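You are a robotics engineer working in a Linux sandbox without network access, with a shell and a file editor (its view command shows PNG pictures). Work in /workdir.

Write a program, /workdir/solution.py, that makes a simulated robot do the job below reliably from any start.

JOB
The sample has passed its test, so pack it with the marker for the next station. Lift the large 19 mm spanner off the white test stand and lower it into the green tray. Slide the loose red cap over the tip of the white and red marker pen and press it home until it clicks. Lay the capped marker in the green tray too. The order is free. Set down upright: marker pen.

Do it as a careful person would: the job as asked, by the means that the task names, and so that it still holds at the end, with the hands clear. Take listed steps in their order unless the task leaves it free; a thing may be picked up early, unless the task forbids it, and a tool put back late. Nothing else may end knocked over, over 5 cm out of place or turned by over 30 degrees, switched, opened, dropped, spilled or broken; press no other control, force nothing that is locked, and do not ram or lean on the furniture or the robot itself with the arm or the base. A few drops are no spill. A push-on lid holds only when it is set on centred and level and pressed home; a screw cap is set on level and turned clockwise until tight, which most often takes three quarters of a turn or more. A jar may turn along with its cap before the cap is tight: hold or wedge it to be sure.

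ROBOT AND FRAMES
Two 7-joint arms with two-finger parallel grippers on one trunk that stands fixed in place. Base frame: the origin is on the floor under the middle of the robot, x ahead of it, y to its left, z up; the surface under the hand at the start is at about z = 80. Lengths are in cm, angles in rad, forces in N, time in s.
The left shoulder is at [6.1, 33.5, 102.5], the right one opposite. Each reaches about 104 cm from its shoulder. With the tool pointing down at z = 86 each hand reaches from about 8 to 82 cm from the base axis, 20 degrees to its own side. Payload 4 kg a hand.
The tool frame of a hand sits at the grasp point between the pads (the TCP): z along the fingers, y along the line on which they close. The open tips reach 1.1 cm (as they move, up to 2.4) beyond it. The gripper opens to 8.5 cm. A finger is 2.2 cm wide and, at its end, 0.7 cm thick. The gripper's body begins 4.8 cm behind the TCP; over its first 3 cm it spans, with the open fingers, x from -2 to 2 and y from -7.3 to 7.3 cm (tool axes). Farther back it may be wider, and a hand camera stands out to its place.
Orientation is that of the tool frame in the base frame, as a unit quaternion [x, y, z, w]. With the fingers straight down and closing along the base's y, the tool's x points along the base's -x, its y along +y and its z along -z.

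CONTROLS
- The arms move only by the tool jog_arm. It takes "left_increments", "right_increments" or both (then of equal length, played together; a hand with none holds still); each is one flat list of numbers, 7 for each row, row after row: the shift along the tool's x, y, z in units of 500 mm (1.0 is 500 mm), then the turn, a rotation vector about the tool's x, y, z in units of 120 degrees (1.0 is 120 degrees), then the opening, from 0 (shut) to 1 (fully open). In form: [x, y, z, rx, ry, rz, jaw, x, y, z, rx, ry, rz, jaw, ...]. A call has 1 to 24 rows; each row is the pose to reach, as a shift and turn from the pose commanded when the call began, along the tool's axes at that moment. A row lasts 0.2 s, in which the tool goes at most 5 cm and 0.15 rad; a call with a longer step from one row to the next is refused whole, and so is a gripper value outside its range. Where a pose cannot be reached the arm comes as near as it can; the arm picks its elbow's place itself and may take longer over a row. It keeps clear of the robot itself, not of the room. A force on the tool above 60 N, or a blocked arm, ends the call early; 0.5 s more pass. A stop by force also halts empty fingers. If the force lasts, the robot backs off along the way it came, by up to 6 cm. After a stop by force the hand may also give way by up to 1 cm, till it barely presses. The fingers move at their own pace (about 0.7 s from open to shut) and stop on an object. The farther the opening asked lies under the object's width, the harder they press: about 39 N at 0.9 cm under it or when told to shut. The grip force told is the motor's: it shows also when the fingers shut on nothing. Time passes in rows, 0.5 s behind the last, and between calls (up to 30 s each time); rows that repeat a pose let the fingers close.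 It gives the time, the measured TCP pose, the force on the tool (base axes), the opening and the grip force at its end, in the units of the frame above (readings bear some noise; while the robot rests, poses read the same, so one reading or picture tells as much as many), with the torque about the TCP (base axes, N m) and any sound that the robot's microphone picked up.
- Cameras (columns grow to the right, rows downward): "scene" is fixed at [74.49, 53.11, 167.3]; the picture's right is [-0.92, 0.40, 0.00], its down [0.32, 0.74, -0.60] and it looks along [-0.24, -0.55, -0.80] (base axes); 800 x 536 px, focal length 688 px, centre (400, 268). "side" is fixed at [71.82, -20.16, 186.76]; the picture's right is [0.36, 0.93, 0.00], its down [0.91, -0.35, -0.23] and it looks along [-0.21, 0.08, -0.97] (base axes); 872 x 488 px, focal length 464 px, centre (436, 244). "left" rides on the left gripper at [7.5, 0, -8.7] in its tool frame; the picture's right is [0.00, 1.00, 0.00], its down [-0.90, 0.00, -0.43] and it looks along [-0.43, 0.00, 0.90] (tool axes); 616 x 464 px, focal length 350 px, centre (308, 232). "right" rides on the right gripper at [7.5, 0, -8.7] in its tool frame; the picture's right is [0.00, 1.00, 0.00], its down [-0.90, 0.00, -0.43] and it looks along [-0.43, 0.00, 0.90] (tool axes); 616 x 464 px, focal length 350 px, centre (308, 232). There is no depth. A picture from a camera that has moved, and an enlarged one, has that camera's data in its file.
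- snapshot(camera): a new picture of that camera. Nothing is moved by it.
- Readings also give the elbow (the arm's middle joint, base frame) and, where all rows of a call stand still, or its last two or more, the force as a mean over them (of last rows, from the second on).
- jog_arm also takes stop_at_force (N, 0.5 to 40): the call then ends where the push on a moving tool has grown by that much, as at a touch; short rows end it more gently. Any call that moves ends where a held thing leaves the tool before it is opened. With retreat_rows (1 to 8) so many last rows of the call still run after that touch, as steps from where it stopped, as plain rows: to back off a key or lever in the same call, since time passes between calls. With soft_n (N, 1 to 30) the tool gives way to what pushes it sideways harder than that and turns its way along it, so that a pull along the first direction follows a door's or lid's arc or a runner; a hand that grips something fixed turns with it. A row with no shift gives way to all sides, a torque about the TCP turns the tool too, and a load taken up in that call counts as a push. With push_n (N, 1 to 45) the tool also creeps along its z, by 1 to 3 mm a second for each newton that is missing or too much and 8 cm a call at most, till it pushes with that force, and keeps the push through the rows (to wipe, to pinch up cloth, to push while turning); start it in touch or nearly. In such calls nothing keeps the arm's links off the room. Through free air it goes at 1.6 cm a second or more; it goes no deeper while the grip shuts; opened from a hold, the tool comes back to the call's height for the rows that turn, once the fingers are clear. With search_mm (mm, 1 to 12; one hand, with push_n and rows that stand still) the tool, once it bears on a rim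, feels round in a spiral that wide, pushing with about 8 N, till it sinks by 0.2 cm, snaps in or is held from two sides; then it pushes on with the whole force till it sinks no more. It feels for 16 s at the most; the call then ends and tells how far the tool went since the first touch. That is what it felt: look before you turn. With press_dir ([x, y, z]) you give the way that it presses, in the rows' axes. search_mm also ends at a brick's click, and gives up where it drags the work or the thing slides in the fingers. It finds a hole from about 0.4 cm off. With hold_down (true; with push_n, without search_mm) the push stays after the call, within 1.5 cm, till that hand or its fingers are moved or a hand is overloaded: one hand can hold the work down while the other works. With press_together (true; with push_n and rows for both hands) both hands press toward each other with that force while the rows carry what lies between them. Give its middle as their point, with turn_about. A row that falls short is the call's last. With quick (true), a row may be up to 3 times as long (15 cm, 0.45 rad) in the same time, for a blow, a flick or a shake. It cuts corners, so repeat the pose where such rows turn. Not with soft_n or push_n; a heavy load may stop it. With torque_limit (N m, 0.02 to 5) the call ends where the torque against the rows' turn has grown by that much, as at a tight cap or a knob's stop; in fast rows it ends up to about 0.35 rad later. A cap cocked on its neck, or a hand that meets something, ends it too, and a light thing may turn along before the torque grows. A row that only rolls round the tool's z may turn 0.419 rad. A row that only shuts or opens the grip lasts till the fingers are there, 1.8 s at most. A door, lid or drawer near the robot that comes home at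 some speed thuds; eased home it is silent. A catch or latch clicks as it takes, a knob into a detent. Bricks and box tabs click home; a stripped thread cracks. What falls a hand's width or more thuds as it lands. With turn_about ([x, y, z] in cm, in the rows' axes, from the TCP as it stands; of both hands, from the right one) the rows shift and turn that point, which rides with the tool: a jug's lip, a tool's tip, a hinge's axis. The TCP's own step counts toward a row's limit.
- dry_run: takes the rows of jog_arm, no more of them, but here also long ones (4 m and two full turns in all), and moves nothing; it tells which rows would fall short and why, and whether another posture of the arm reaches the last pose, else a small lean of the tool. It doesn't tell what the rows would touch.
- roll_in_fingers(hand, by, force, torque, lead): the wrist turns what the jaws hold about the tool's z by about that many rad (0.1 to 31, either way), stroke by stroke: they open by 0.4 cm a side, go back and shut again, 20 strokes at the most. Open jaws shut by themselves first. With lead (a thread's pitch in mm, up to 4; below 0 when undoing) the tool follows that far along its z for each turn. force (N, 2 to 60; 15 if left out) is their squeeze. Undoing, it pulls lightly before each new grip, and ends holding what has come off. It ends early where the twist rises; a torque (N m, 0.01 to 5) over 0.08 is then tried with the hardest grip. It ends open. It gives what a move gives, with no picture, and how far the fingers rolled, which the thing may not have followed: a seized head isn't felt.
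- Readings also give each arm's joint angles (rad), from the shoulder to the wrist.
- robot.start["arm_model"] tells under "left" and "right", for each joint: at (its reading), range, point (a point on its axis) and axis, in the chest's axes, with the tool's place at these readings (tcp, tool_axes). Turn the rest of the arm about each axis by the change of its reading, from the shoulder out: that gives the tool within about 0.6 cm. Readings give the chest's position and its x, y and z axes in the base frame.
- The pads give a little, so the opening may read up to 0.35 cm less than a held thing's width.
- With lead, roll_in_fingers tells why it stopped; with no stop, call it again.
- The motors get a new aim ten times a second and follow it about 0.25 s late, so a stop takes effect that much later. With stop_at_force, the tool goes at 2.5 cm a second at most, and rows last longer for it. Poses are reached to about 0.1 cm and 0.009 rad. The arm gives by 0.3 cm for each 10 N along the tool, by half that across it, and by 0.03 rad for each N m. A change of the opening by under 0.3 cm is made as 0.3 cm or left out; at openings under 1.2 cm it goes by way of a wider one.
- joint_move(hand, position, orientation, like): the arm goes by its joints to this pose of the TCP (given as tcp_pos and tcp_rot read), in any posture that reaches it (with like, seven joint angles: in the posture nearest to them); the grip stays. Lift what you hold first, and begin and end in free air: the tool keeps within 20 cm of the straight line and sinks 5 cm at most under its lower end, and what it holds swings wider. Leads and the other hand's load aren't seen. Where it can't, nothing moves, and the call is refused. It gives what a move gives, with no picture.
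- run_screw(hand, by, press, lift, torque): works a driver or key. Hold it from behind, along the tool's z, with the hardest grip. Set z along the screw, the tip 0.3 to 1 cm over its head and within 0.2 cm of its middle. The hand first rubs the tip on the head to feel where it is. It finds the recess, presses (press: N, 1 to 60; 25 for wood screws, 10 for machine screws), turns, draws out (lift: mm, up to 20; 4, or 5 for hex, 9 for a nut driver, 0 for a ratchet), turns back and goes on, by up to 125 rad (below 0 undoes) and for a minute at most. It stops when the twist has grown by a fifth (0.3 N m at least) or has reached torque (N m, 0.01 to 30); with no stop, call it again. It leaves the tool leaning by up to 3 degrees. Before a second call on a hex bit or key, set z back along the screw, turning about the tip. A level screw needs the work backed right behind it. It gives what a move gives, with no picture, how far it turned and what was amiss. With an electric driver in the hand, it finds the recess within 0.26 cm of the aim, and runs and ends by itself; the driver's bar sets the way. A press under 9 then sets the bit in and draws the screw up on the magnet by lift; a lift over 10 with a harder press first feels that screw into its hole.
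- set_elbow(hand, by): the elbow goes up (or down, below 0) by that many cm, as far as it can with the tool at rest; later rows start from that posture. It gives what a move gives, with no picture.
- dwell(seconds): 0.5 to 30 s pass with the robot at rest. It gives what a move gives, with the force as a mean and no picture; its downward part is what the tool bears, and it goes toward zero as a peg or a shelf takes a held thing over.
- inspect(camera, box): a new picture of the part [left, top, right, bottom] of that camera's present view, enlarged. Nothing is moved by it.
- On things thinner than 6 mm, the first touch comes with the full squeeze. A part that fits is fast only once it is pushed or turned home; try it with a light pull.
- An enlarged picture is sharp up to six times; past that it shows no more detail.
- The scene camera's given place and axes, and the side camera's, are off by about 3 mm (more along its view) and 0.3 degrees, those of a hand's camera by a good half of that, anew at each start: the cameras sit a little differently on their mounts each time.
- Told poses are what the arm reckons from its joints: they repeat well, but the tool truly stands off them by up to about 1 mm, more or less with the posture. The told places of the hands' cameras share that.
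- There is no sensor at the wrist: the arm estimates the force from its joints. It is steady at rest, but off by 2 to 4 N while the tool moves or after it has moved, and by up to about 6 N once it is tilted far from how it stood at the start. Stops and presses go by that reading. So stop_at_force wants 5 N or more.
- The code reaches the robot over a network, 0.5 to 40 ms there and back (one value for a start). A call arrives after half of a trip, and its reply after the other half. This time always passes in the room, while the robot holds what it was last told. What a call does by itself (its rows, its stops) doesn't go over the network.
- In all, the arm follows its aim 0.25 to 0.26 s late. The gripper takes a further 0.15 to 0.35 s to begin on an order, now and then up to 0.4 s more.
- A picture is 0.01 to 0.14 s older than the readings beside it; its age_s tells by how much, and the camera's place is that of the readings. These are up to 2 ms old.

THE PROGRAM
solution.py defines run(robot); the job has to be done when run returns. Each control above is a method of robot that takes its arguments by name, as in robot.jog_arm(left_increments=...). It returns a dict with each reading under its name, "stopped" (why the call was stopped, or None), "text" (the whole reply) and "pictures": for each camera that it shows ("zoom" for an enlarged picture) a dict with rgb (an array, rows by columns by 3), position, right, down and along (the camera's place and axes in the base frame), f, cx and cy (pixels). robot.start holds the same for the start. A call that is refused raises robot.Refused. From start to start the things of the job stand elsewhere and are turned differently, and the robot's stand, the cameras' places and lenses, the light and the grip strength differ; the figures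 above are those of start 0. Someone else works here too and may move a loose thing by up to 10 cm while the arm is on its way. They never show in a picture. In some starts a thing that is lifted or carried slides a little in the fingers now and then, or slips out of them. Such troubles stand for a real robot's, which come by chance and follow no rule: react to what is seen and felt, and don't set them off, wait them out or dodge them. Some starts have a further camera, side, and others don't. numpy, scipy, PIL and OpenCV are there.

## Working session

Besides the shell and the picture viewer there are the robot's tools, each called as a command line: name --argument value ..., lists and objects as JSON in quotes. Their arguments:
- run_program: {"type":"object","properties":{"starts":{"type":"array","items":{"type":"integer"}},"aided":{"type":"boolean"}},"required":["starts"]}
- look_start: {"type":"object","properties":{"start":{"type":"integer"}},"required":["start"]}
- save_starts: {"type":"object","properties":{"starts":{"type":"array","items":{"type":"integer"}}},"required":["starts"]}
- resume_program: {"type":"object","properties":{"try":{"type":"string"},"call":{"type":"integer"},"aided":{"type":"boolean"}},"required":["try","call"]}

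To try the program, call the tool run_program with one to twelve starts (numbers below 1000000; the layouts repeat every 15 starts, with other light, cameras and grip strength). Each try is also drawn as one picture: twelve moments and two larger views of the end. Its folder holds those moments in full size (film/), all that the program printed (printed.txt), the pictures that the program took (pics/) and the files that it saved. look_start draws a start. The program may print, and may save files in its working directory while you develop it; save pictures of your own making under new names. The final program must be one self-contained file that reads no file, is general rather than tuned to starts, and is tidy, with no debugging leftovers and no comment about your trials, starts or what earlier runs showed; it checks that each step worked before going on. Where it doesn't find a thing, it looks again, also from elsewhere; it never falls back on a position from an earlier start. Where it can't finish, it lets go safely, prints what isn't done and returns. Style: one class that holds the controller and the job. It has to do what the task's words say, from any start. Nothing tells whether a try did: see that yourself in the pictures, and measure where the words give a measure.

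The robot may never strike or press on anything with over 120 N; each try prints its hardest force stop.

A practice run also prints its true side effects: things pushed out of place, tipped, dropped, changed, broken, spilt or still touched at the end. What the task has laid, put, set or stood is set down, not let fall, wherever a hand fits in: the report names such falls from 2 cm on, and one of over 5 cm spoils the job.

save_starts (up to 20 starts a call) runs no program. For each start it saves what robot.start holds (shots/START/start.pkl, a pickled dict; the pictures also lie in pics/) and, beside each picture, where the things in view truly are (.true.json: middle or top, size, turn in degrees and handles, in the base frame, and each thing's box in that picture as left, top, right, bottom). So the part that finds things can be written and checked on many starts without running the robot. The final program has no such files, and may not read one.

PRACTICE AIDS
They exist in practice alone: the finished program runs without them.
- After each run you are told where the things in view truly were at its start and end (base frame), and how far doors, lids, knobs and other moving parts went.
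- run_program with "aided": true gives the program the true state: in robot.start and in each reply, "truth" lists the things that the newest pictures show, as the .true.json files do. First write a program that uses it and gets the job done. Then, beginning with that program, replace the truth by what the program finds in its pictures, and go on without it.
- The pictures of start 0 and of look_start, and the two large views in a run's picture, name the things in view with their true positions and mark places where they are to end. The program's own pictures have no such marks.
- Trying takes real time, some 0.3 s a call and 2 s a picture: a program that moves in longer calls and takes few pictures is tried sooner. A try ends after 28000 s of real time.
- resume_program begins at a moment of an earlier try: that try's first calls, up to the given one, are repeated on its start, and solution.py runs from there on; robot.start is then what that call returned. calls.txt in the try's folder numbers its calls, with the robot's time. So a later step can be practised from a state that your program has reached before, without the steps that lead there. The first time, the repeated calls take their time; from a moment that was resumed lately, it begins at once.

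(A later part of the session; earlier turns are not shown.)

```bash
cd /workdir; sed -n 520,1100p src/b_job.py
```

```text
        if not self.watch(hand, cap[:3, 3], (22, 28, 36, 46), (45, 55), sides):
            raise RuntimeError("the cap's ends can't be seen")
        pictures = self.look(cap[:3, 3], 6, [hand])
        if not self.look_for("cap", pictures):
            self.failed.append(self.tool(hand))
            raise RuntimeError("the cap isn't where it was")
        cap = self.rests["cap"]
        if not stands(cap):
            if (pictures[0]["position"] - cap[:3, 3]) @ cap[:3, 0] > 0:
                cap = cap @ turned(Z, 180)
            self.rests["cap"] = cap if hollowness(cap, pictures[0]) > 0.25 else cap @ turned(Z, 180)

    def slid(self, hand, pictures, up_to=np.inf):
        """The pose that the held thing has slid to between the pads, or None if it isn't seen."""
        name, guess, across = self.held[hand], self.held_pose(hand), self.tool(hand)[:3, 1]
        pads = guess @ pose(carried(inv(self.grip[hand]), PINCH[None])[0, 0] * X)
        pads[:3, 1:3] = np.column_stack([across, np.cross(pads[:3, 0], across)])
        fits = np.array([fit(name, pads @ turned(Y, pivot) @ inv(pads) @ guess, pictures,
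                             (size, 0.1, 0.6 * size, 0, 8 * size, 0.4), size / 2, pads, up_to=up_to)
                         for size, pivot in ((0.25, 0), (0.7, 0), (0.45, 12), (0.45, -12), (1.4, 0))])
        between = norm(carried(inv(fits) @ self.tool(hand), PINCH[None])[:, 0, 1:], axis=1) < 1.5
        likely = between * (1 - (gap_between(guess, fits)[1] / 50) ** 2)
        scores = likely * match(name, fits, pictures, 0.1, up_to)
        return fits[np.argmax(scores > 0.9 * scores.max())] if scores.max() > 0.7 * SEEN[name] else None

    def note_grip(self, hand, thing):
        """Note the held thing's pose, brought into the plane midway between the pads."""
        grip = inv(self.tool(hand)) @ thing
        grip[:3, :3] = pose(turn=swing(grip[:3, 0], unit(grip[:3, 0] * (1, 0, 1))))[:3, :3] @ grip[:3, :3]
        grip[1, 3] = 0
        if self.held[hand] in ROUND:
            grip[:3, 1] = -np.copysign(Y, grip[0, 0])
            grip[:3, 2] = np.cross(grip[:3, 0], grip[:3, 1])
        self.grip[hand] = grip

    def look_in_hand(self, hand, pictures=None):
        """Measure the held thing's pose anew. Returns whether it is seen."""
        thing = self.slid(hand, pictures or [self.snapshot(hand)])
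        if thing is not None:
            self.note_grip(hand, thing)
        return thing is not None

    def survey(self):
        """Find the things of the job and map what else stands on the bench."""
        pictures = [self.first_pictures[hand] for hand in SIDE] + self.sweep(POSTS[:1])
        for name in ("tray", "cap", "marker", "spanner"):
            if not self.search(name, pictures):
                self.attempt(self.find, name)
        spanner = self.rests.get("spanner")
        if spanner is not None and spanner[2, 3] > PLATE_TOP:
            self.pad = np.append(spanner[:2, 3] + BALANCE * spanner[:2, 0], PAD_TOP)
        self.map_bench(pictures + [self.snapshot(name) for name in self.first_pictures if name not in SIDE])

    def map_bench(self, pictures):
        """Carve away all the space through which the bare bench or the tray is seen."""
        cells = level_grid(1.0, BENCH)[:, :, 0]
        small = np.vstack(self.loose_balls("spanner") or [(55, 0, BENCH)])[:, :2]
        off = cdist(cells.reshape(-1, 3)[:, :2], small).min(axis=1).reshape(cells.shape[:2])
        seeds = off < 4
        for _ in range(2):
            masks = [bare_pixels(picture, cells[seeds]) for picture in pictures]
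            self.bare = seen_through(pictures, masks, cells) | (off < 2.5)
            self.front = cells[np.argmax(self.bare.sum(axis=1) > 15), 0, 0]
            by_tray = (abs(self.tray_depth(cells) + 7) < 4) & (abs(cells[..., 0] - self.front - 10) < 7)
            seeds = ndimage.binary_erosion(self.bare) | by_tray
        if "tray" in self.rests:
            masks = [mask | tray_pixels(picture, self.rests["tray"]) for picture, mask in zip(pictures, masks)]
        voxels = level_grid(1.0, BENCH + np.arange(CLUTTER) + 0.5)
        filled = np.cumprod(~seen_through(pictures, masks, voxels), axis=2).astype(bool)
        filled[~filled[:, :, 2] | (off < 2.5) | (cells[..., 0] < self.front + 2)] = False
        filled[self.tray_depth(cells) > -2] = False
        if self.pad is not None:
            by_spanner = (abs(carried(inv(self.rests["spanner"]), cells)[..., :2]) < (17, 8)).all(axis=-1)
            filled[by_spanner, int(PLATE_TOP - BENCH - 1):] = False
        self.bare = ndimage.binary_closing(self.bare, iterations=2) & ~filled[:, :, 0]
        self.bare |= (self.tray_depth(cells) > -2) & (cells[..., 0] >= self.front)
        filled = np.pad(filled, ((0, 0), (0, 0), (0, 15)))
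        outside, inside = ndimage.distance_transform_edt(~filled), ndimage.distance_transform_edt(filled)
        self.field = outside - inside + filled - 0.5

    def open_bench(self):
        """A map of how far each place on the bench is from its edge and from anything on it."""
        cells = level_grid(1.0, BENCH)[:, :, 0]
        free = self.bare & (self.tray_depth(cells) < -1)
        for balls in self.loose_balls():
            free &= (cdist(cells.reshape(-1, 3)[:, :2], balls[:, :2]).min(axis=1) > 1.5).reshape(free.shape)
        return cells, ndimage.distance_transform_edt(free)

    # ---- Picking up and setting down ----

    def grasps(self, name):
        """Tool poses from which the resting thing can be gripped, and what speaks against each."""
        thing = self.rests[name]
        down = turned(X, 180)
        if stands(thing):
            heading, lean = np.array(list(product(range(0, 360, 15), range(-45, 46, 5)))).T
            tools = thing @ pose((ROUND[name][-1][1] - 1.3, 0, 0)) @ turned(Y, 90) @ turned(Z, heading)
            return backed(tools @ turned(Y, lean) @ down, 1.1), ((lean - 15) / 16) ** 2
        stations, best_station, best_lean, heading_costs = LYING_GRASPS[name]
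        station, flipped, lean, roll = np.array(list(product(
            stations, (0, 1), range(-45, 46, 5), range(-32, 33, 8)))).T
        tools = (thing @ pose(np.outer(station, X)) @ turned(X, roll) @ turned(Y, lean)
                 @ turned(Z, 180 * flipped) @ down)
        # The tips go as far past the thing's axis as the ground below allows.
        deeper = 0.7 * propped(thing)
        headroom = np.minimum(tools[:, 2, 3] - self.ground(tools[:, :3, 3]), 1.7 + deeper) - 0.1
        tilt = abs(tools[:, 2, :3])
        past = np.minimum((headroom - 1.1 * tilt[:, 0] - 1.6 * tilt[:, 1]) / tilt[:, 2], 1.2 + deeper)
        bite = past + 0.55 * np.tan(np.radians(abs(lean)))
        astride_wall = np.prod(self.tray_depth(carried(tools, np.outer((-1.4, 1.4), Y))), axis=1) < 0
        costs = (((station - best_station) / 3) ** 2 + ((lean - best_lean) / 22) ** 2 + (roll / 16) ** 2
                 + (np.maximum(0.6 - bite, 0) / 0.3) ** 2 + np.take(heading_costs, flipped.astype(int)))
        return tools @ pose(np.outer(past - finger_tip(1.7), Z)), costs + BARRED * astride_wall

    def close_in(self, hand, name, grasp, looks):
        """Come down to just over the thing, with up to two looks. Returns the grasp, or None if it moved."""
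        for look, standoff in enumerate((STANDOFF, 4.5)):
            if look:
                self.opening[hand] = 4.0
                self.move(hand, backed(grasp, standoff))
            if look < looks:
                before = self.rests[name]
                if not self.search(name, self.look(before[:3, 3], 20, [hand])):
                    return None
                distance, angle = gap_between(before, self.rests[name])
                if distance > 1.2 or angle > 8:
                    return None
                if look and name == "spanner":      # from so near, its ends are out of view
                    self.rests[name] = before
                grasp = self.rests[name] @ inv(before) @ grasp
        return grasp

    def pick(self, hand, name):
        """Lift a thing. Returns False if this hand has no good way to grip it."""
        if self.held[hand] and not self.put(hand):
            raise RuntimeError(f"the {hand} hand isn't free")
        if self.now[hand + "_joint angles"][5] < 0:     # a wrist that is bent backward has little play
            self.untwist(hand)
        for looks in (2, 2, 2, 1, 1, 0):
            self.find(name)
            self.make_way(OTHER[hand], self.rests[name][:3, 3])
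            if name == "cap" and hand == "left" and not stands(self.rests[name]):
                self.find_mouth(hand)
            tools, costs = self.grasps(name)
            self.opening[hand] = 6.5
            index = self.approach(hand, tools, backed(tools, STANDOFF), costs, opening=3.0, target=name)
            if index is None:
                return False
            grasp = self.close_in(hand, name, tools[index], looks)
            if grasp is not None:
                break
            self.move(hand, backed(tools[index], STANDOFF))
        thing = self.rests.pop(name)
        self.lost[name] = thing[:3, 3]
        self.set_down.discard(name)
        self.failed += [thing, grasp]
        crowding = self.crowding(hand, grasp[None], 4.0, name, low=True)[0]
        self.opening[hand] = max(4.0 - 2 * crowding, 2.6)
        self.move(hand, backed(grasp, 4.5))
        rest = self.feel(hand, grasp)
        if rest > 0.7:
            raise RuntimeError(f"the fingers met something on their way to the {name}")
        self.move(hand, backed(grasp, rest + 0.15 * (rest > 0)))
        self.seize(hand, name, thing)
        del self.failed[-2:]
        self.lift(hand)
        return True

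    def seize(self, hand, name, thing):
        """Shut the fingers on the thing at this pose."""
        opening = self.opening[hand]
        self.set_opening(hand, 0.0)
        if not 1.0 < self.now[hand + "_width"] < 2.3:
            self.set_opening(hand, opening)
            raise RuntimeError(f"the {hand} hand didn't get hold of the {name}")
        self.held[hand] = name
        self.note_grip(hand, thing)

    def lift(self, hand):
        """Raise the gripped thing, after drawing it out from under whatever may overhang it."""
        way, heading = np.array(list(product(range(9), range(0, 360, 15)))).T
        tools = pose(way[:, None] * turned(Z, heading)[:, :3, 0] + 0.3 * Z) @ self.tool(hand)
        load = self.load(hand, tools)
        room = self.room(load).min(axis=1)
        if room[0] < 0.8 and load[0, :, 2].max() < BENCH + 2:
            costs = way / 4 + 2 * np.maximum(2 - room, 0) ** 2 + self.crowding(hand, tools, low=True) ** 2
            self.feel(hand, tools[costs.argmin()])
        level, rise = load[0, :, 2].min(), 2.5
        for _ in range(3):
            self.move(hand, raised(self.tool(hand), rise), 0.6)
            if self.held[hand] != "spanner" or level < PLATE_TOP or not self.look_in_hand(hand):
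                break
            # An end that has sagged must come free of the test stand as well.
            rise = min(level + 2.2 - self.load(hand, self.tool(hand))[:, 2].min(), 3)
            if rise < 1:
                break

    def let_go(self, hand, way=6):
        self.held[hand] = None
        self.set_opening(hand, 4.0)
        self.move(hand, backed(self.tool(hand), way))

    def bench_spots(self, hand):
        """Poses for the held thing on the open bench within reach of both hands, with costs."""
        name = self.held[hand]
        cells, free = self.open_bench()
        places = cells[::2, ::2][free[::2, ::2] > 2.5]
        along_fingers = -self.grip[hand][2, 0]
        if name in ("cap", "pen") and along_fingers > (0.8 if name == "cap" else 0.3):
            rest = pose((0, 0, -ROUND[name][0][0])) @ turned(Y, -90)
        else:
            rest = pose((0, 0, LYING[name]))
        spots = (pose(places)[:, None] @ turned(Z, np.arange(0, 360, 15)) @ rest).reshape(-1, 4, 4)
        under = carried(spots, thing_balls(name)[:, :3])[..., :2] - AREA[0]
        room = ndimage.map_coordinates(free, np.moveaxis(under, -1, 0), order=1).min(axis=1)
        far = [np.maximum(norm((spots[:, :3, 3] - shoulder)[:, :2], axis=1) - 63, 0) / 4
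               for shoulder in self.shoulder.values()]
        return spots, np.maximum(6 - room, 0) ** 2 / 8 + BARRED * (room < 1) + np.square(far).sum(axis=0)

    def near(self, name, points, distance):
        """By how much each set of points comes nearer than that to a thing, seen from above."""
        if name not in self.rests:
            return 0
        balls = moved(self.rests[name], thing_balls(name))
        gaps = norm(points[..., None, :2] - balls[:, :2], axis=-1) - balls[:, 3]
        return np.maximum(distance - gaps.min(axis=(-2, -1)), 0)

    def tray_spots(self, hand):
        """Poses in the tray, with costs: the pen upright in a corner, the spanner across it."""
        floor = raised(self.rests["tray"], TRAY_FLOOR)
        if self.held[hand] == "pen":
            corners = np.array(list(product((-1, 1), (-1, 1), [0]))) * (TRAY - 3.8)
            spots = floor @ pose(corners)[:, None] @ turned(Z, np.arange(0, 360, 15)) @ turned(Y, -90)
            spots = raised(spots.reshape(-1, 4, 4), -ROUND["pen"][0][0])
            overhang = np.maximum(self.front + 2 - spots[:, 0, 3], 0)
            aside = (spots[:, 1, 3] - floor[1, 3]) / 30
            return spots, 1 - aside + 2 * overhang + self.near("spanner", spots[:, None, :3, 3], 4) ** 2
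        spots = floor @ turned(Z, np.arange(0, 360, 2)) @ pose((-0.2, 0, LYING["spanner"]))
        points = carried(spots, OUTLINES["spanner"][0])
        room = self.tray_depth(points).min(axis=1)
        return spots, 6 * (room.max() - room) + BARRED * (room < 0.8) + self.near("pen", points, 5) ** 2

    def put(self, hand, in_tray=False):
        """Set the held thing down. Returns False if this hand can't reach a good place for it."""
        name, mate = self.held[hand], OTHER[hand]
        hover = TRAY[2] + 2.5 if in_tray else 3.5
        for looks in range(4):
            if in_tray:
                self.find("tray")
            before = self.tool(hand)
            spots, costs = self.tray_spots(hand) if in_tray else self.bench_spots(hand)
            tools = spots @ inv(self.grip[hand])
            if name == "spanner":       # turning it takes much room
                costs += (gap_between(before, tools)[1] / 55) ** 2
            index = self.approach(hand, tools, raised(tools, hover), costs + 1 + tools[:, 2, 2] - looks)
            if index is None:
                return False
            if looks and gap_between(before, self.tool(hand))[0] < 2.5:
                break
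            if in_tray and not self.held[mate]:
                self.watch(mate, self.rests["tray"][:3, 3] + 4 * Z)
            pictures = self.look(self.held_pose(hand)[:3, 3], 26 if in_tray else 17)
            if name != "cap":
                self.look_in_hand(hand, pictures)
            tray = self.rests.get("tray")
            if in_tray and self.look_for("tray", pictures):
                # Half hidden by the arm, it shows whether it has moved rather than exactly where it is.
                distance, angle = gap_between(tray, self.rests.pop("tray"))
                if distance < 2 and angle < 5:
                    self.rests["tray"] = tray
        # Fingers that reach past the thing touch down before it does.
        balls = moved(tools[index], self.balls(hand))
        goal = raised(tools[index], BENCH + in_tray * TRAY_FLOOR - (balls[:, 2] - balls[:, 3]).min())
        if self.feel(hand, raised(goal, 1.5)) > 0.3 or self.feel(hand, raised(goal, -2), 0.15) > 3.2:
            self.failed.append(tools[index])
            self.move(hand, raised(goal, hover))
            if in_tray:
                self.rests.pop("tray", None)
            raise RuntimeError(f"the {name} met something on its way down")
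        if not stands(spots[index]):
            self.move(hand, raised(self.tool(hand), 0.2))
        self.rests[name] = spots[index]
        self.set_down.add(name)
        self.let_go(hand, STANDOFF if in_tray else 6)
        if in_tray:
            self.look_for(name)
        return True

    def lower(self, hand):
        """Set the held thing down on whatever is below it."""
        self.feel(hand, raised(self.tool(hand), BENCH - self.tool(hand)[2, 3]))
        self.lost[self.held[hand]] = self.held_pose(hand)[:3, 3]
        self.let_go(hand)

    def fetch(self, hand, name):
        """Get a thing into a hand; the other hand brings it nearer if need be."""
        mate = OTHER[hand]
        if self.held[hand] == name or self.held[mate] != name and self.pick(hand, name):
            return
        brought = (self.held[mate] == name or self.pick(mate, name)) and self.put(mate)
        if not (brought and self.pick(hand, name)):
            raise RuntimeError(f"the {name} is out of reach")

    # ---- Working with both hands ----

    def workplaces(self):
        """A few places on the open bench between the arms, the best first, each with its worth."""
        cells, free = self.open_bench()
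        worth = np.minimum(free, 11) - 0.15 * norm(cells[..., :2] - (55, 0), axis=-1)
        for _ in range(4):
            best = np.unravel_index(worth.argmax(), worth.shape)
            yield cells[best], worth[best]
            worth[norm(cells - cells[best], axis=-1) < 5] = -BARRED

    def turn_spanner_over(self):
        """Pass the spanner from the left hand to the right one, which grips it from its other face."""
        self.fetch("left", "spanner")
        self.park("right")
        place, _ = next(self.workplaces())
        height, heading, dip, roll = np.array(list(product(
            (13, 16, 19, 22), range(-30, 31, 15), range(0, 31, 10), range(0, 360, 15)))).T
        tools = pose(place + np.outer(height, Z)) @ turned(Z, heading) @ turned(X, 90 + dip) @ turned(Z, roll)
        station, lean, flipped = np.array(list(product((-4.5, 4.5), range(-40, 41, 10), (0, 180)))).T
        grasps = pose(np.outer(station, X)) @ turned(Y, lean) @ turned(Z, flipped) @ pose(-1.2 * Z)
        grasps = pose(inv(self.grip["left"])[0, 3] * X) @ grasps
        taking = tools[:, None] @ self.grip["left"] @ grasps
        costs = (2 * self.strain("right", taking) + 4 * (1 + taking[..., 2, 2]) + (lean / 30) ** 2).min(axis=1)
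        if self.approach("left", tools, tools, costs + height / 6 - dip / 15) is None:
            raise RuntimeError("there is no room for turning the spanner over")
        self.look_in_hand("left", self.look(self.held_pose("left")[:3, 3], 17))
        spanner = self.held_pose("left")
        grasps = spanner @ grasps
        self.opening["right"] = 5.0
        index = self.approach("right", grasps, backed(grasps, STANDOFF), (lean / 30) ** 2, alone=True)
        if index is None or self.feel("right", grasps[index]) > 0.7:
            raise RuntimeError("the right hand doesn't get at the spanner")
        self.seize("right", "spanner", spanner @ turned(X, 180))
        self.let_go("left", STANDOFF)
        self.park("left")

    def meeting(self):
        """A pose for the marker low over the open bench, and the cap's roll about it."""
        rolls = turned(X, np.arange(0, 360, 15))
        marker_tool, cap_tool = inv(self.grip["right"]), pose((CAP_HOME, 0, 0)) @ inv(self.grip["left"])
        # Cameras at right angles see the joint best, and the hands must not meet.
        right = moved(marker_tool, hand_balls(4.0))
        lefts = [moved(tool, hand_balls(1.8)) for tool in rolls @ cap_tool]
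        gaps = np.array([(cdist(right[:, :3], left[:, :3]) - right[:, 3:] - left[:, 3]).min() for left in lefts])
        pairs = 6 * rolls[:, 1, 1] ** 2 + 3 * np.maximum(2 - gaps, 0) ** 2
        steps = np.arange(len(rolls))
        stroke = pose(np.outer((0, 3.5, 7), X))[:, None]
        options = []
        for (place, worth), height, heading, rise in product(
                self.workplaces(), (7, 9, 12), range(60, 121, 15), (20, 35, 45, 55)):
            markers = pose(place + height * Z) @ turned(Z, heading) @ turned(Y, -rise) @ pose(-3 * X) @ rolls
            costs = {}
            for hand, tools in (("right", markers[None] @ marker_tool), ("left", markers @ stroke @ cap_tool)):
                crossed = np.maximum(18 - SIDE[hand] * (backed(tools, HAND)[..., 1, 3] - place[1]), 0) / 8
                costs[hand] = (self.strain(hand, tools) + 2 * (1 + tools[..., 2, 2]) ** 2 + crossed ** 2
                               + 30 * self.crowding(hand, tools, alone=True) ** 2 + self.misgiving(tools)
                               + self.crowding(hand, raised(tools, -2), alone=True) ** 2).max(axis=0)
            total = costs["right"][:, None] + costs["left"][(steps[:, None] + steps) % len(rolls)] + pairs
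            roll, apart = np.unravel_index(total.argmin(), total.shape)
            options.append((total.min() + height / 6 - worth / 3, markers[roll], rolls[apart]))
        return min(options, key=lambda option: option[0])[1:]

    def cap_goal(self, roll, along):
        """The left tool's pose that puts the cap on the marker's axis, so far along it."""
        return self.held_pose("right") @ roll @ pose((along, 0, 0)) @ inv(self.grip["left"])

    def cap_on_marker(self):
        """The cap's pose in the marker's frame."""
        return inv(self.held_pose("right")) @ self.held_pose("left")

    def sight_joint(self):
        """Let each hand's camera measure, against its own part, how the other part sits in its pads."""
        span = {"left": CAP_FRONT, "right": np.inf}
        for hand in ("right", "left"):
            mate, pictures = OTHER[hand], [self.snapshot(hand)]
            own, other = self.held_pose(hand), self.held_pose(mate)
            found = fit(self.held[hand], own, pictures, (0.4, 0.2, 0, 0, 0, 0), 0.25, up_to=span[hand])
            along, aside, _ = (inv(own) @ found)[:3, 3]
            seen = self.slid(mate, pictures, span[mate])
            if seen is None:
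                return False
            seen = pose(-aside * own[:3, 1]) @ seen
            if hand == "right":
                self.note_grip(hand, own @ pose(along * X))
            else:
                seen = seen @ pose((inv(seen) @ other)[0, 3] * X)
            self.note_grip(mate, seen)
        return True

    def align(self, roll):
        """Bring the cap's mouth just before the nib, on the marker's axis. Returns whether it is there."""
        for gap in (2.2, 1.3, 1.3, 1.3, 1.3, 1.3):
            self.move("left", self.cap_goal(roll, CAP_AT_NIB + gap))
            if self.sight_joint():
                cap = self.cap_on_marker()
                offset = norm((cap[:3, 3] + ROUND["cap"][0][0] * cap[:3, 0])[1:])
                if gap < 2 and offset < 0.15 and norm(cap[1:3, 0]) < np.radians(3):
                    self.move("left", self.cap_goal(roll, CAP_AT_NIB + 0.5))
                    return True
        return False

    def cap_marker(self):
        marker, roll = self.meeting()
        self.make_way("left", marker[:3, 3] - 8 * Y)
        self.failed.append(marker @ inv(self.grip["right"]))
        self.go("right", self.failed[-1])
        self.look_in_hand("right")
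        self.go("left", self.cap_goal(roll, CAP_AT_NIB + 4))
        self.clicked = False
        for tries in range(4):
            if not self.align(roll) and tries < 2:
                continue
            self.feel("left", self.cap_goal(roll, CAP_HOME - 0.3), 0.25)
            push = dict(push_n=18 + 4 * tries, press_dir=(-self.grip["left"][:3, 0]).tolist())
            short = self.cap_on_marker()[0, 3] - CAP_HOME
            if short < 1:
                self.jog("left", [self.tool("left")] * 10, **push)
            elif tries and short < 2.5:
                self.jog("left", [self.tool("left")] * 10, search_mm=3, **push)
            if self.clicked:
                break
            self.move("left", self.cap_goal(roll, CAP_AT_NIB + 3))
            self.look_in_hand("right")
        else:
            self.put("left")
            raise RuntimeError("the cap doesn't click home")
        self.capped = True
        self.held["left"] = "pen"
        self.grip["left"] = self.grip["left"] @ pose((-CAP_HOME, 0, 0))
        self.let_go("right")
        self.look_in_hand("left")
        self.park("right")

    # ---- The job ----

    def packed(self, name):
        if name not in self.set_down or name not in self.rests:
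            return False
        thing = self.rests[name]
        points = carried(thing, thing_balls(name)[:, :3])
        settled = stands(thing) if name == "pen" else points[:, 2].max() < BENCH + 2.5
        return settled and self.tray_depth(points).min() > -0.3

    def pack_pen(self):
        if not self.capped:
            self.fetch("left", "cap")
            self.fetch("right", "marker")
            self.fetch("left", "cap")
            if all(self.held.values()):
                self.cap_marker()
        if self.capped:
            self.fetch("left", "pen")
            if not (self.put("left", True) or self.put("left")):
                raise RuntimeError("there is no place for the marker")

    def pack_spanner(self):
        """On the test stand it can't be gripped where it balances, so it goes by way of the bench."""
        if "spanner" not in self.held.values():
            self.find("spanner")
            hands = ("right", "left") if self.rests["spanner"][2, 3] > PLATE_TOP else ("left", "right")
            if not any(self.pick(hand, "spanner") for hand in hands):
                raise RuntimeError("the spanner is out of reach")
        hand = "left" if self.held["left"] == "spanner" else "right"
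        if not (hand == "left" and self.put(hand, True) or self.put(hand)):
            raise RuntimeError("there is no place for the spanner")

    def check_tray(self):
        """See where the tray, the pen and the spanner are now, and which face of the spanner is up."""
        self.find("tray")
        self.park("right")
        middle = self.rests["tray"][:3, 3] + 4 * Z
        if not self.held["left"]:
            self.watch("left", middle, (42, 52))
        pictures = self.look(middle, 22)
        for name in ("tray", "pen", "spanner"):
            if name in self.rests and not self.look_for(name, pictures):
                self.find(name)
        if pictures and self.packed("spanner"):
            up, down = match("jaw", self.rests["spanner"] @ turned(X, (0, 180)), pictures)
            self.face_down = down > up + 0.08

    def attempt(self, step, *arguments):
        """Do a step; if it fails, tell why and draw the empty hands back."""
        try:
            step(*arguments)
        except (RuntimeError, self.robot.Refused) as trouble:
            print(f"Setback: {trouble}.")
            if step != self.draw_back:
                self.attempt(self.draw_back)

    def draw_back(self):
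        for hand in SIDE:
            if not self.held[hand] and self.tool(hand)[2, 3] < BENCH + 8:
                self.move(hand, backed(self.tool(hand), 6))

    def empty_hands(self):
        for hand in SIDE:
            for step in (self.put, self.put, self.put, self.lower):
                if self.held[hand]:
                    self.attempt(step, hand)

    def work(self):
        self.survey()
        for _ in range(4):
            if self.face_down:
                self.face_down = False
                self.attempt(self.turn_spanner_over)
            for step, name, *parts in ((self.pack_pen, "pen", "cap", "marker"), (self.pack_spanner, "spanner")):
                for _ in range(6):
                    if not self.packed(name) and max(map(self.missing.count, (name, *parts, "tray"))) < 2:
                        self.attempt(step)
                self.empty_hands()
            self.attempt(self.check_tray)
            if self.packed("pen") and self.packed("spanner") and not self.face_down:
                break
        for hand in SIDE:
            self.attempt(self.park, hand)
        undone = [text for text, done in (("the cap is not on the marker", self.capped),
                                          ("the marker does not stand in the tray", self.packed("pen")),
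                                          ("the spanner does not lie in the tray", self.packed("spanner")),
                                          ("the spanner is upside down", not self.face_down))
                  if not done]
        print("Not done: " + "; ".join(undone) + "." if undone else "Done.")


def run(robot):
    Packer(robot).work()
```

```bash
cd /workdir; python3 - <<'E'
from PIL import Image
d='runs/048_start406/'
fs=['film/06_156s.png','film/07_196s.png','film/08_230s.png','pics/129_left.png','pics/141_left.png','pics/162_left.png','pics/172_left.png','pics/174_left.png','pics/186_left.png']
W,H=533,380
im=Image.new('RGB',(W*3,H*3))
for i,f in enumerate(fs):
    im.paste(Image.open(d+f).convert('RGB').resize((W,H)),((i%3)*W,(i//3)*H))
im.save('/tmp/m406.png')
E
```

```text
(no output)
```

View /tmp/m406.png

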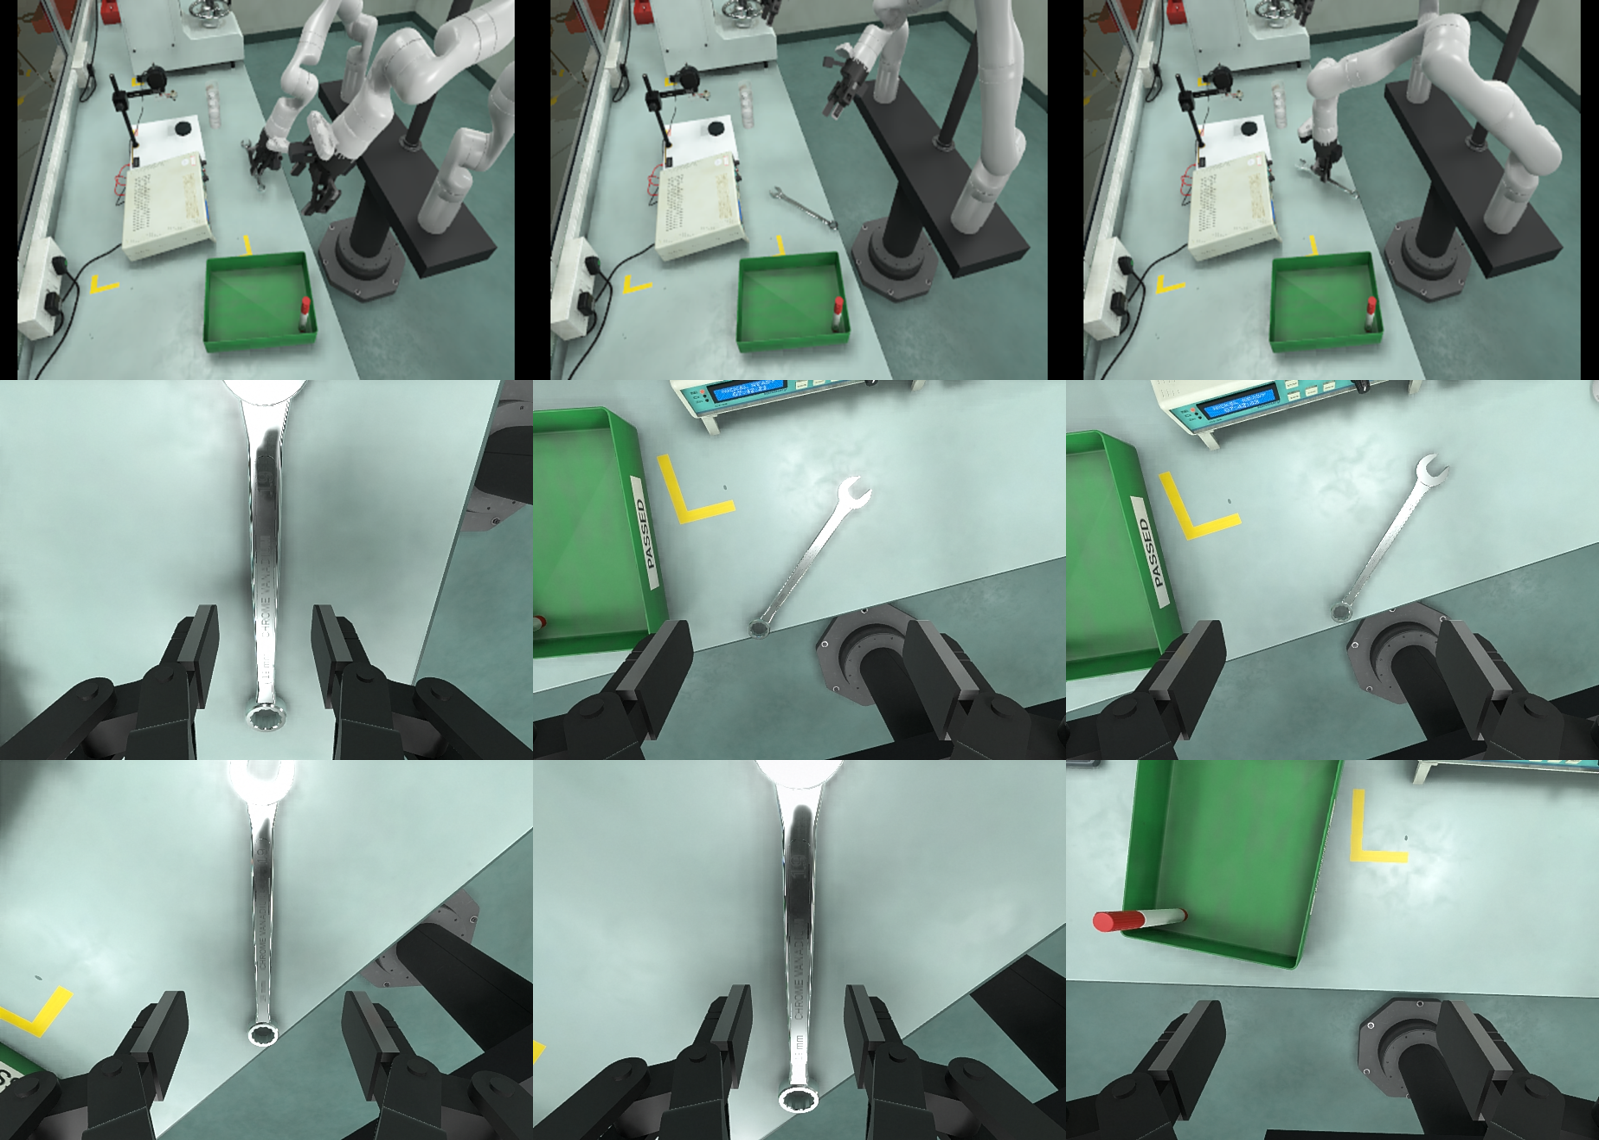

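```bash
cd /workdir; cat dev/stub.py; echo ------; cat dev/t25.py; echo ------; cat src/hooks.py; ls runs/*/map.pkl | awk -F/ '{print $2}' | tr '\n' ' '
```

```text
import sys,pickle,json,glob,time
sys.path.insert(0,'/workdir/dev')
from t2 import *
exec(open('/workdir/src/b_job.py').read())
class FakeRobot:
    class Refused(Exception): pass
    def __init__(s,start): s.start=pickle.load(open(f'/workdir/shots/{start%15}/start.pkl','rb'))
    def dry_run(s,**k): return {'text':''}
def stub(run):
    s=int(run.split('start')[1])
    p=Packer(FakeRobot(s)); p.now=dict(p.now)
    p.__dict__.update(pickle.load(open(f'/workdir/runs/{run}/map.pkl','rb')))
    filled=p.field<0; p.field=ndimage.distance_transform_edt(~filled)-ndimage.distance_transform_edt(filled)+filled-.5 # signed
    cells=level_grid(1.0,BENCH)[:,:,0]
    p.front=cells[np.argmax(p.bare.sum(axis=1)>15),0,0]
    return p
def settool(p,hand,T):
    p.now[hand+'_tcp_pos']=T[:3,3].tolist(); p.now[hand+'_tcp_rot']=Rotation.from_matrix(T[:3,:3]).as_quat().tolist()
def toolof(p,hand,x):
    f=p.first_pictures[hand]; a=pose(x['position']); a[:3,:3]=x['axes']; b=pose(f['position']); b[:3,:3]=f['axes']
    return a@inv(b)@p.first_tools[hand]
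------
# the cap's first carry: height of its foot and distance from the edge along the way
from stub import *
runs={}
for f in sorted(glob.glob('/workdir/runs/*/map.pkl')):
    r=f.split('/')[-2]
    if r>'017': runs[int(r.split('start')[1])%15]=r
def follow(self,hand,path):
    L=self.load(hand,np.array(path)) if self.held[hand] else None
    if L is not None: self.trace.extend(np.column_stack([L[...,0].mean(axis=1),L[...,1].mean(axis=1),L[...,2].min(axis=1)-.9]))
    settool(self,hand,path[-1]); j=list(self.now[hand+'_joint angles']); j[6]=float(self.posture(hand,path[-1])[2]); self.now[hand+'_joint angles']=j
Packer.follow=follow
def report(p):
    P=np.array(p.trace); s=np.append(0,np.cumsum(norm(np.diff(P,axis=0),axis=1))); p.trace=[]
    return 'len %2.0f '%s[-1]+' '.join('%4.1f/%2.0f'%(np.interp(k,s,P[:,2])-BENCH,np.interp(k,s,P[:,0])-p.front) for k in np.arange(0,s[-1]+5,6))
for lay in sorted(runs):
    p=stub(runs[lay]); p.trace=[]
    if not {'cap','marker'}<=set(p.rests): continue
    for h in SIDE: follow(p,h,[p.aiming(h,np.multiply(PARKING[0],(1,SIDE[h],1)),np.multiply((*PARKING[1],BENCH),(1,SIDE[h],1)))])
    def take(h,name):
        t,c=p.grasps(name); i=p.approach(h,t,backed(t,STANDOFF),c,opening=3.,target=name); follow(p,h,[t[i]])
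        p.held[h]=name; p.opening[h]=0; p.now[h+'_width']=1.8; p.note_grip(h,p.rests.pop(name)); follow(p,h,[raised(t[i],2.5)])
    take('left','cap'); t0=time.time(); p.make_way('right' if 0 else 'left',p.rests['marker'][:3,3]); print(lay,'cap   ',report(p),'%.1fs'%(time.time()-t0))
    if len(sys.argv)>1:
        take('right','marker'); m,roll=p.meeting(); p.go('right',m@inv(p.grip['right'])); print('   marker',report(p))
        p.go('left',p.cap_goal(roll,CAP_AT_NIB+4)); print('   cap 2 ',report(p))
------


# ---------------- development hooks ----------------
import time as _time, traceback as _tb, pickle as _pickle
_LOG = open('log.txt', 'w'); _CALLS = open('calls.pkl', 'wb')
def _log(*a):
    print(*a, file=_LOG, flush=True)
def _show(T):
    return '(%.2f %.2f %.2f h%.1f e%.1f)' % (*T[:3, 3], np.degrees(np.arctan2(T[1, 0], T[0, 0])), np.degrees(np.arcsin(np.clip(T[2, 0], -1, 1))))
_TRUE = {}; _NAMES = {'marker': 'marker pen', 'pen': 'marker pen', 'cap': 'marker cap', 'spanner': 'spanner', 'tray': 'pass tray'}
class _Spy:
    def __init__(s, robot): s.r = robot; s.start = robot.start; s.Refused = robot.Refused; s.n = 0; s.t = 0; s.pics = 0
    def __getattr__(s, name):
        def call(**kw):
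            s.n += 1
            try: reply = getattr(s.r, name)(**kw)
            except s.r.Refused as e: _log('   REFUSED', name, e); raise
            s.t = reply.get('time_s', s.t)
            if name in ('jog_arm', 'joint_move', 'dry_run'):
                _pickle.dump((s.n, name, kw, {k: v for k, v in reply.items() if k not in ('pictures', 'truth')}), _CALLS); _CALLS.flush()
            if s.n > 520: raise SystemError('too many calls')
            if name in ('snapshot', 'inspect'):
                s.pics += 1
                for t in reply.get('truth') or []:
                    if 'centre' in t and t['name'] in _TRUE and ('bottle' in t['name'] and 'cap' not in t['name'] or 'beaker' in t['name'] or 'pad' in t['name']) and norm(np.subtract(t['centre'], _TRUE[t['name']][0])) > 0.12: _log('   !! MOVED', t['name'], _TRUE[t['name']], t['centre'], s.n)
                    if 'centre' in t: _TRUE[t['name']] = (t['centre'], t.get('yaw'), t.get('tilt'), s.n)
            extra = [l for l in reply['text'].split('\n') if l and not l.startswith(('left_', 'right_', 'chest', 'time_s', 'left joints allow', 'right joints allow', 'stops so far'))]
            opts = {k: v for k, v in kw.items() if 'increments' not in k}
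            if name == 'jog_arm' and (extra or opts):
                h = 'left' if 'left_increments' in kw else 'right'
                _log('   #%d jog' % s.n, h, list(opts), reply[h + '_tcp_pos'], 'F', reply[h + '_contact_force'], 'w', reply[h + '_width'], ' | '.join(extra).replace('the force on the tool changed by as much as was asked','touch').split('; the commanded')[0][:170])
            if name == 'dry_run' and 'short' in reply['text']: _log('   #%d dry' % s.n, __import__('re').sub(r'row [\d, ]+ \(', '(', reply['text'])[:130].replace('\n', ' | '))
            return reply
        return call
def _wrap(name, after):
    plain = getattr(Packer, name)
    def wrapped(self, *a, **k):
        t0 = _time.process_time()
        result = plain(self, *a, **k)
        _log('#%d %.0fs %s' % (self.robot.n, self.robot.t, name), after(self, result, *a, **k), 'cpu %.1f' % (_time.process_time() - t0))
        return result
    setattr(Packer, name, wrapped)
_LAST = []
_match = match
def match(name, poses, pictures, *a, **k):
    r = _match(name, poses, pictures, *a, **k)
    if len(poses) in (1, 3): _LAST.extend(np.round(r, 2).tolist())
    return r
def _scores():
    r = list(_LAST)[-7:]; _LAST.clear(); return r
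_wrap('search', lambda s, r, name, pics, *a: f"{name} {_show(s.rests[name]) if r else 'NOT SEEN'} {_scores()} n{len(pics)} true {_TRUE.get(_NAMES[name])}")
_wrap('look_in_hand', lambda s, r, hand, *a: f"{hand} {r} grip {_show(s.grip[hand])} at {_show(s.held_pose(hand))} {_scores()} true {_TRUE.get(_NAMES[s.held[hand]])}")
_wrap('close_in', lambda s, r, hand, name, g, l: f"{hand} {name} " + ('None' if r is None else 'tool %s z %s in thing %s crowd %.2f' % (_show(r), np.round(r[:3, 2], 2), np.round((inv(s.rests[name]) @ r)[:3, 3], 2), s.crowding(hand, r[None], 4.0, name, True)[0])))
_wrap('find_mouth', lambda s, r, hand: f"{_show(s.rests['cap'])} true {_TRUE.get('marker cap')}")
_hol = hollowness
def hollowness(c, p):
    r = _hol(c, p); _log('   hollow %.2f' % r, np.round(carried(inv(c), p['position'][None])[0])); return r
_wrap('pick', lambda s, r, hand, name, *a: f"{hand} {name} {r} " + (f"grip {_show(s.grip[hand])} w {s.now[hand + '_width']}" if r else ''))
_wrap('put', lambda s, r, hand, tray=False, *a: f"{hand} tray={tray} {r} " + ' '.join(f'{k}{_show(v)}' for k, v in s.rests.items()))
_wrap('meeting', lambda s, r: f"{_show(r[0])} right z {np.round((r[0] @ inv(s.grip['right']))[:3, 2], 2)} left z {np.round((r[0] @ r[1] @ inv(s.grip['left']))[:3, 2], 2)}")
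_wrap('sight_joint', lambda s, r: f"{r} {np.round(s.cap_on_marker()[:3, 3], 2)} tilt {np.round(np.degrees(s.cap_on_marker()[1:3, 0]), 1)} L {_show(s.grip['left'])} R {_show(s.grip['right'])} {_scores()}")
_wrap('cap_marker', lambda s, r: '')
_wrap('check_tray', lambda s, r: f'face down {s.face_down}')
_wrap('seize', lambda s, r, hand, name, T: f"{hand} {name} {_show(T)} z {np.round(s.tool(hand)[:3, 2], 2)} F {s.now[hand + '_contact_force']} w {s.now[hand + '_width']}")
_wrap('survey', lambda s, r: (_pickle.dump({k: v for k, v in s.__dict__.items() if k in ('bare', 'field', 'pad', 'rests')}, open('map.pkl', 'wb')), f'pad {s.pad}')[1])
_print = print
def print(*a, **k):
    _print(*a, **k)
    if 'file' not in k: _print('>>', *a, file=_LOG, flush=True)
def run(robot):
    spy = _Spy(robot)
    try: Packer(spy).work()
    except Exception: print(_tb.format_exc()[-1200:])
    print('calls', spy.n, 'pictures', spy.pics, 'time', spy.t)
010_start0 011_start0 013_start1 013_start2 013_start3 013_start4 013_start5 013_start6 014_start0 014_start2 014_start6 015_start0 015_start6 015_start9 016_start10 016_start11 016_start13 017_start16 017_start18 017_start20 017_start23 017_start27 017_start29 018_start15 018_start17 018_start19 018_start21 018_start22 018_start24 019_start15 019_start31 019_start33 019_start34 019_start35 019_start37 020_start15 020_start20 020_start27 020_start40 020_start41 020_start42 020_start43 020_start44 021_start41 021_start46 021_start50 022_start43 022_start50 022_start52 024_start111 025_start119 027_start117 028_start117 029_start117 035_start229 035_start230 035_start231 035_start232 035_start233 035_start235 042_start317 042_start320 042_start321 042_start323 042_start325 046_start233 046_start27 046_start301 046_start35 046_start42 046_start43 046_start50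 046_start52 047_start15 047_start17 047_start22 047_start321 047_start41 047_start52 
```

```bash
cd /workdir; sed -n 1,175p src/a_head.py
```

```text
"""Cap the marker and pack it, with the spanner, into the green tray.

Lengths are in cm. A pose is a 4 x 4 matrix. A thing's x axis is its long one: toward
the marker's tip, the cap's closed end or the spanner's open jaw. The capped marker is
called the pen.
"""
from contextlib import suppress
from itertools import product

import cv2
import numpy as np
from numpy.linalg import inv, norm
from scipy import fft, ndimage
from scipy.spatial.distance import cdist
from scipy.spatial.transform import Rotation

X, Y, Z = np.eye(3)
BENCH = 80.0
AREA = np.array([[30.0, -65.0], [100.0, 75.0]])     # the part of the room that is searched
RIGHTMOST = -59                                     # the hands stay to the left of this y
CLUTTER = 11                                        # how tall unknown things are taken to be
MARGIN = 1.5                                        # room that is kept round a moving hand
SIDE = {"left": 1, "right": -1}
OTHER = {"left": "right", "right": "left"}
OPEN = 8.5
PINCH = 1.4 * Z                                     # where the pads hold a thing, in the tool's frame
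UPPER_ARM, FOREARM, HAND = 42.1, 31.4, 31.0
PLAIN_POSTURE = [0, 0.4, 0, 1.3, 0, 1.4, 0]         # joint angles with the elbow up and nothing wound
BEARABLE = 25                                       # the highest cost of a pose that is still used
BARRED = 1000                                       # the cost of what can't be done
STANDOFF = 12                                       # from how far a hand closes in on a thing
# Lookouts for the left camera (mirrored for the right one): its place and what it looks at.
POSTS = [((63, 12, BENCH + 42), (68, 13)), ((64, 42, BENCH + 38), (70, 48)),
         ((58, 5, BENCH + 34), (58, 0)), ((54, 8, BENCH + 36), (58, -25))]
PARKING = ((60, 41, BENCH + 40), (61, 34))

RED, GREEN, PLAIN = range(3)                        # what an outline encloses
# Round things as cylinders along x: from, to, radius, colour.
BARREL = [(-5.9, -5.1, 0.9, RED), (-5.1, 2.8, 0.9, PLAIN)]
ROUND = {
    "marker": BARREL + [(2.8, 4.9, 0.65, PLAIN), (4.9, 5.9, 0.2, RED)],
    "pen": BARREL + [(2.9, 7.3, 0.9, RED)],
    "cap": [(-2.2, 2.2, 0.9, RED)],
}
CAP_AT_NIB, CAP_HOME = 8.1, 5.1                     # places of the cap along the marker
CAP_FRONT = -0.6                                    # up to here the cap sticks out of the fingers
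LYING = {"marker": 0.9, "pen": 0.9, "cap": 0.9, "spanner": 0.5}     # height of the long axis
BALANCE = 0.8                                       # the place along the spanner where it balances
# How lying things are gripped: the places along them, the best place, the best lean in
# degrees, and the costs of having the camera toward +x and toward -x.
LYING_GRASPS = {
    "marker": (np.arange(-4.5, 1.6, 0.5), 0.5, 0, (0, 1)),
    "cap": ([0.3, 0.6], 0.6, 35, (3, 0)),
    "pen": (np.arange(1, 6), 5, 35, (0, 0.5)),
    "spanner": (np.arange(-7, 6, 0.5), BALANCE, 0, (0, 0)),
}
TRAY = np.array([13.5, 10.0, 6.0])                  # half length, half width, height
TRAY_WALL, TRAY_FLOOR = 0.3, 0.4
PLATE_TOP, PAD_TOP, PAD_RADIUS = 83.8, 85.15, 3.05  # the test stand's plate and its rubber pad
# The test stand's measuring head and post, as balls, from the top of the pad.
STAND = np.array([(0, -1.6, 11, 1.6), (0, -1.9, 13, 1.9), (4.2, -1.3, 18.5, 3.8), (4.2, -1, 13, 2.5),
                  (8, 0, 13.5, 2.5), (12, 1.5, 13.5, 2.5), *((16, 2.8, z, 3) for z in range(7, 30, 4))])
SEEN = {"marker": 0.14, "pen": 0.17, "cap": 0.27, "spanner": 0.15, "tray": 0.14}    # least match


def unit(v):
    return v / np.maximum(norm(v, axis=-1, keepdims=True), 1e-9)


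def pose(place=(0, 0, 0), turn=(0, 0, 0)):
    """The pose (or poses) of a place and a rotation vector."""
    rotation = Rotation.from_rotvec(turn).as_matrix()
    result = np.zeros(np.broadcast_shapes(np.shape(place)[:-1], rotation.shape[:-2]) + (4, 4))
    result[..., :3, :3], result[..., :3, 3], result[..., 3, 3] = rotation, place, 1
    return result


def turned(axis, degrees):
    return pose(turn=np.multiply.outer(np.radians(degrees), axis))


def carried(poses, points):
    """Points given in the frame of each pose, in the frame that the poses are given in."""
    return points @ np.swapaxes(poses[..., :3, :3], -1, -2) + poses[..., None, :3, 3]


def moved(change, balls):
    return np.column_stack([carried(change, balls[:, :3]), balls[:, 3]])


def raised(poses, height):
    return pose((0, 0, height)) @ poses


def backed(tools, distance):
    return tools @ pose((0, 0, -distance))


def gap_between(a, b):
    """The distance and the angle in degrees between poses."""
    change = inv(a) @ b
    cosine = (np.trace(change, axis1=-2, axis2=-1) - 2) / 2
    return norm(change[..., :3, 3], axis=-1), np.degrees(np.arccos(np.clip(cosine, -1, 1)))


def swing(start, end):
    """The shortest turn from one direction to another, as a rotation vector."""
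    axis = np.cross(start, end)
    return unit(axis) * np.arctan2(norm(axis), start @ end)


def stands(thing):
    return thing[..., 2, 0] > 0.97


def propped(thing):
    return (abs(thing[..., 2, 0]) > 0.01) & ~stands(thing)


def hand_balls(opening):
    """The gripper, its camera and the wrist as balls (x, y, z, radius) in the tool's frame."""
    tip, half = finger_tip(opening), opening / 2
    finger = [(x, half + 0.35, tip - z, 0.45) for x in (-0.65, 0.65) for z in (0.45, 1.8, 3.2)]
    finger += [(0, half + 1.2, tip - 4.8, 1.4), (0, 3.2 + 0.6 * half, tip - 6.6, 1.4),
               (0, 4.8 + 0.25 * half, -6.5, 1.5), (0, 3.4, -8.5, 2.0), (6, 2.2, -15.5, 3.0)]
    body = [(0, 0, -8.5, 3.6), (0, 0, -12, 3.9), (-4.2, 0, -9.2, 2.0), (-4.2, 0, -11.5, 2.0),
            (8, 0, -10, 2.4), *((0, 0, -z, 4.7) for z in range(16, 35, 4))]
    return np.vstack([finger, np.multiply(finger, (1, -1, 1, 1)), body])


def finger_tip(opening):
    return 2.4 - 1.3 * (opening / OPEN) ** 2


def thing_balls(name):
    if name == "spanner":
        return np.array([(*point[:2], 0, 0.35) for point in OUTLINES[name][0][::2]])
    start, end = ROUND[name][0][0], ROUND[name][-1][1]
    return np.array([(x, 0, 0, 0.9) for x in np.linspace(start + 0.9, end - 0.9, 7)])


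def project(picture, points):
    """Pixel places of points; not a number behind the camera."""
    local = (points - picture["position"]) @ picture["axes"]
    scale = picture["f"] / np.where(local[..., 2:] > 1, local[..., 2:], np.nan)
    return local[..., :2] * scale + (picture["cx"] - 0.5, picture["cy"] - 0.5)


def sample(image, pixels):
    """The image's values at a 2-D array of pixel places; not a number outside it."""
    pixels = np.nan_to_num(pixels, nan=-9).astype(np.float32)
    return cv2.remap(image, pixels, None, cv2.INTER_LINEAR, borderValue=(np.nan,) * 4)


def in_view(picture, points):
    pixels = project(picture, points)
    return ((pixels > 0) & (pixels < picture["rgb"].shape[1::-1])).all(axis=-1)


def outline(name):
    """Points, tangents, colours and part numbers along a thing's edges.

    The edges run anticlockwise round what they enclose, as seen from the thing's +z.
    Of the rims of a round thing, only the half on that side is given.
    """
    def arc(centre, first, second, start, end, count):
        angles = np.radians(np.linspace(start, end, count + 1))[:, None]
        return centre + first * np.cos(angles) + second * np.sin(angles)

    parts = []
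    for start, end, radius, colour in ROUND.get(name, ()):
        edge = np.linspace((start, -radius, 0), (end, -radius, 0), 5 + int(2 * (end - start)))
        sides = [edge, edge[::-1] * (1, -1, 1)]
        rim = 0.94 * radius
        rims = [arc(s * X, rim * Z, way * rim * Y, -70, 70, 2 + int(7 * radius))
```

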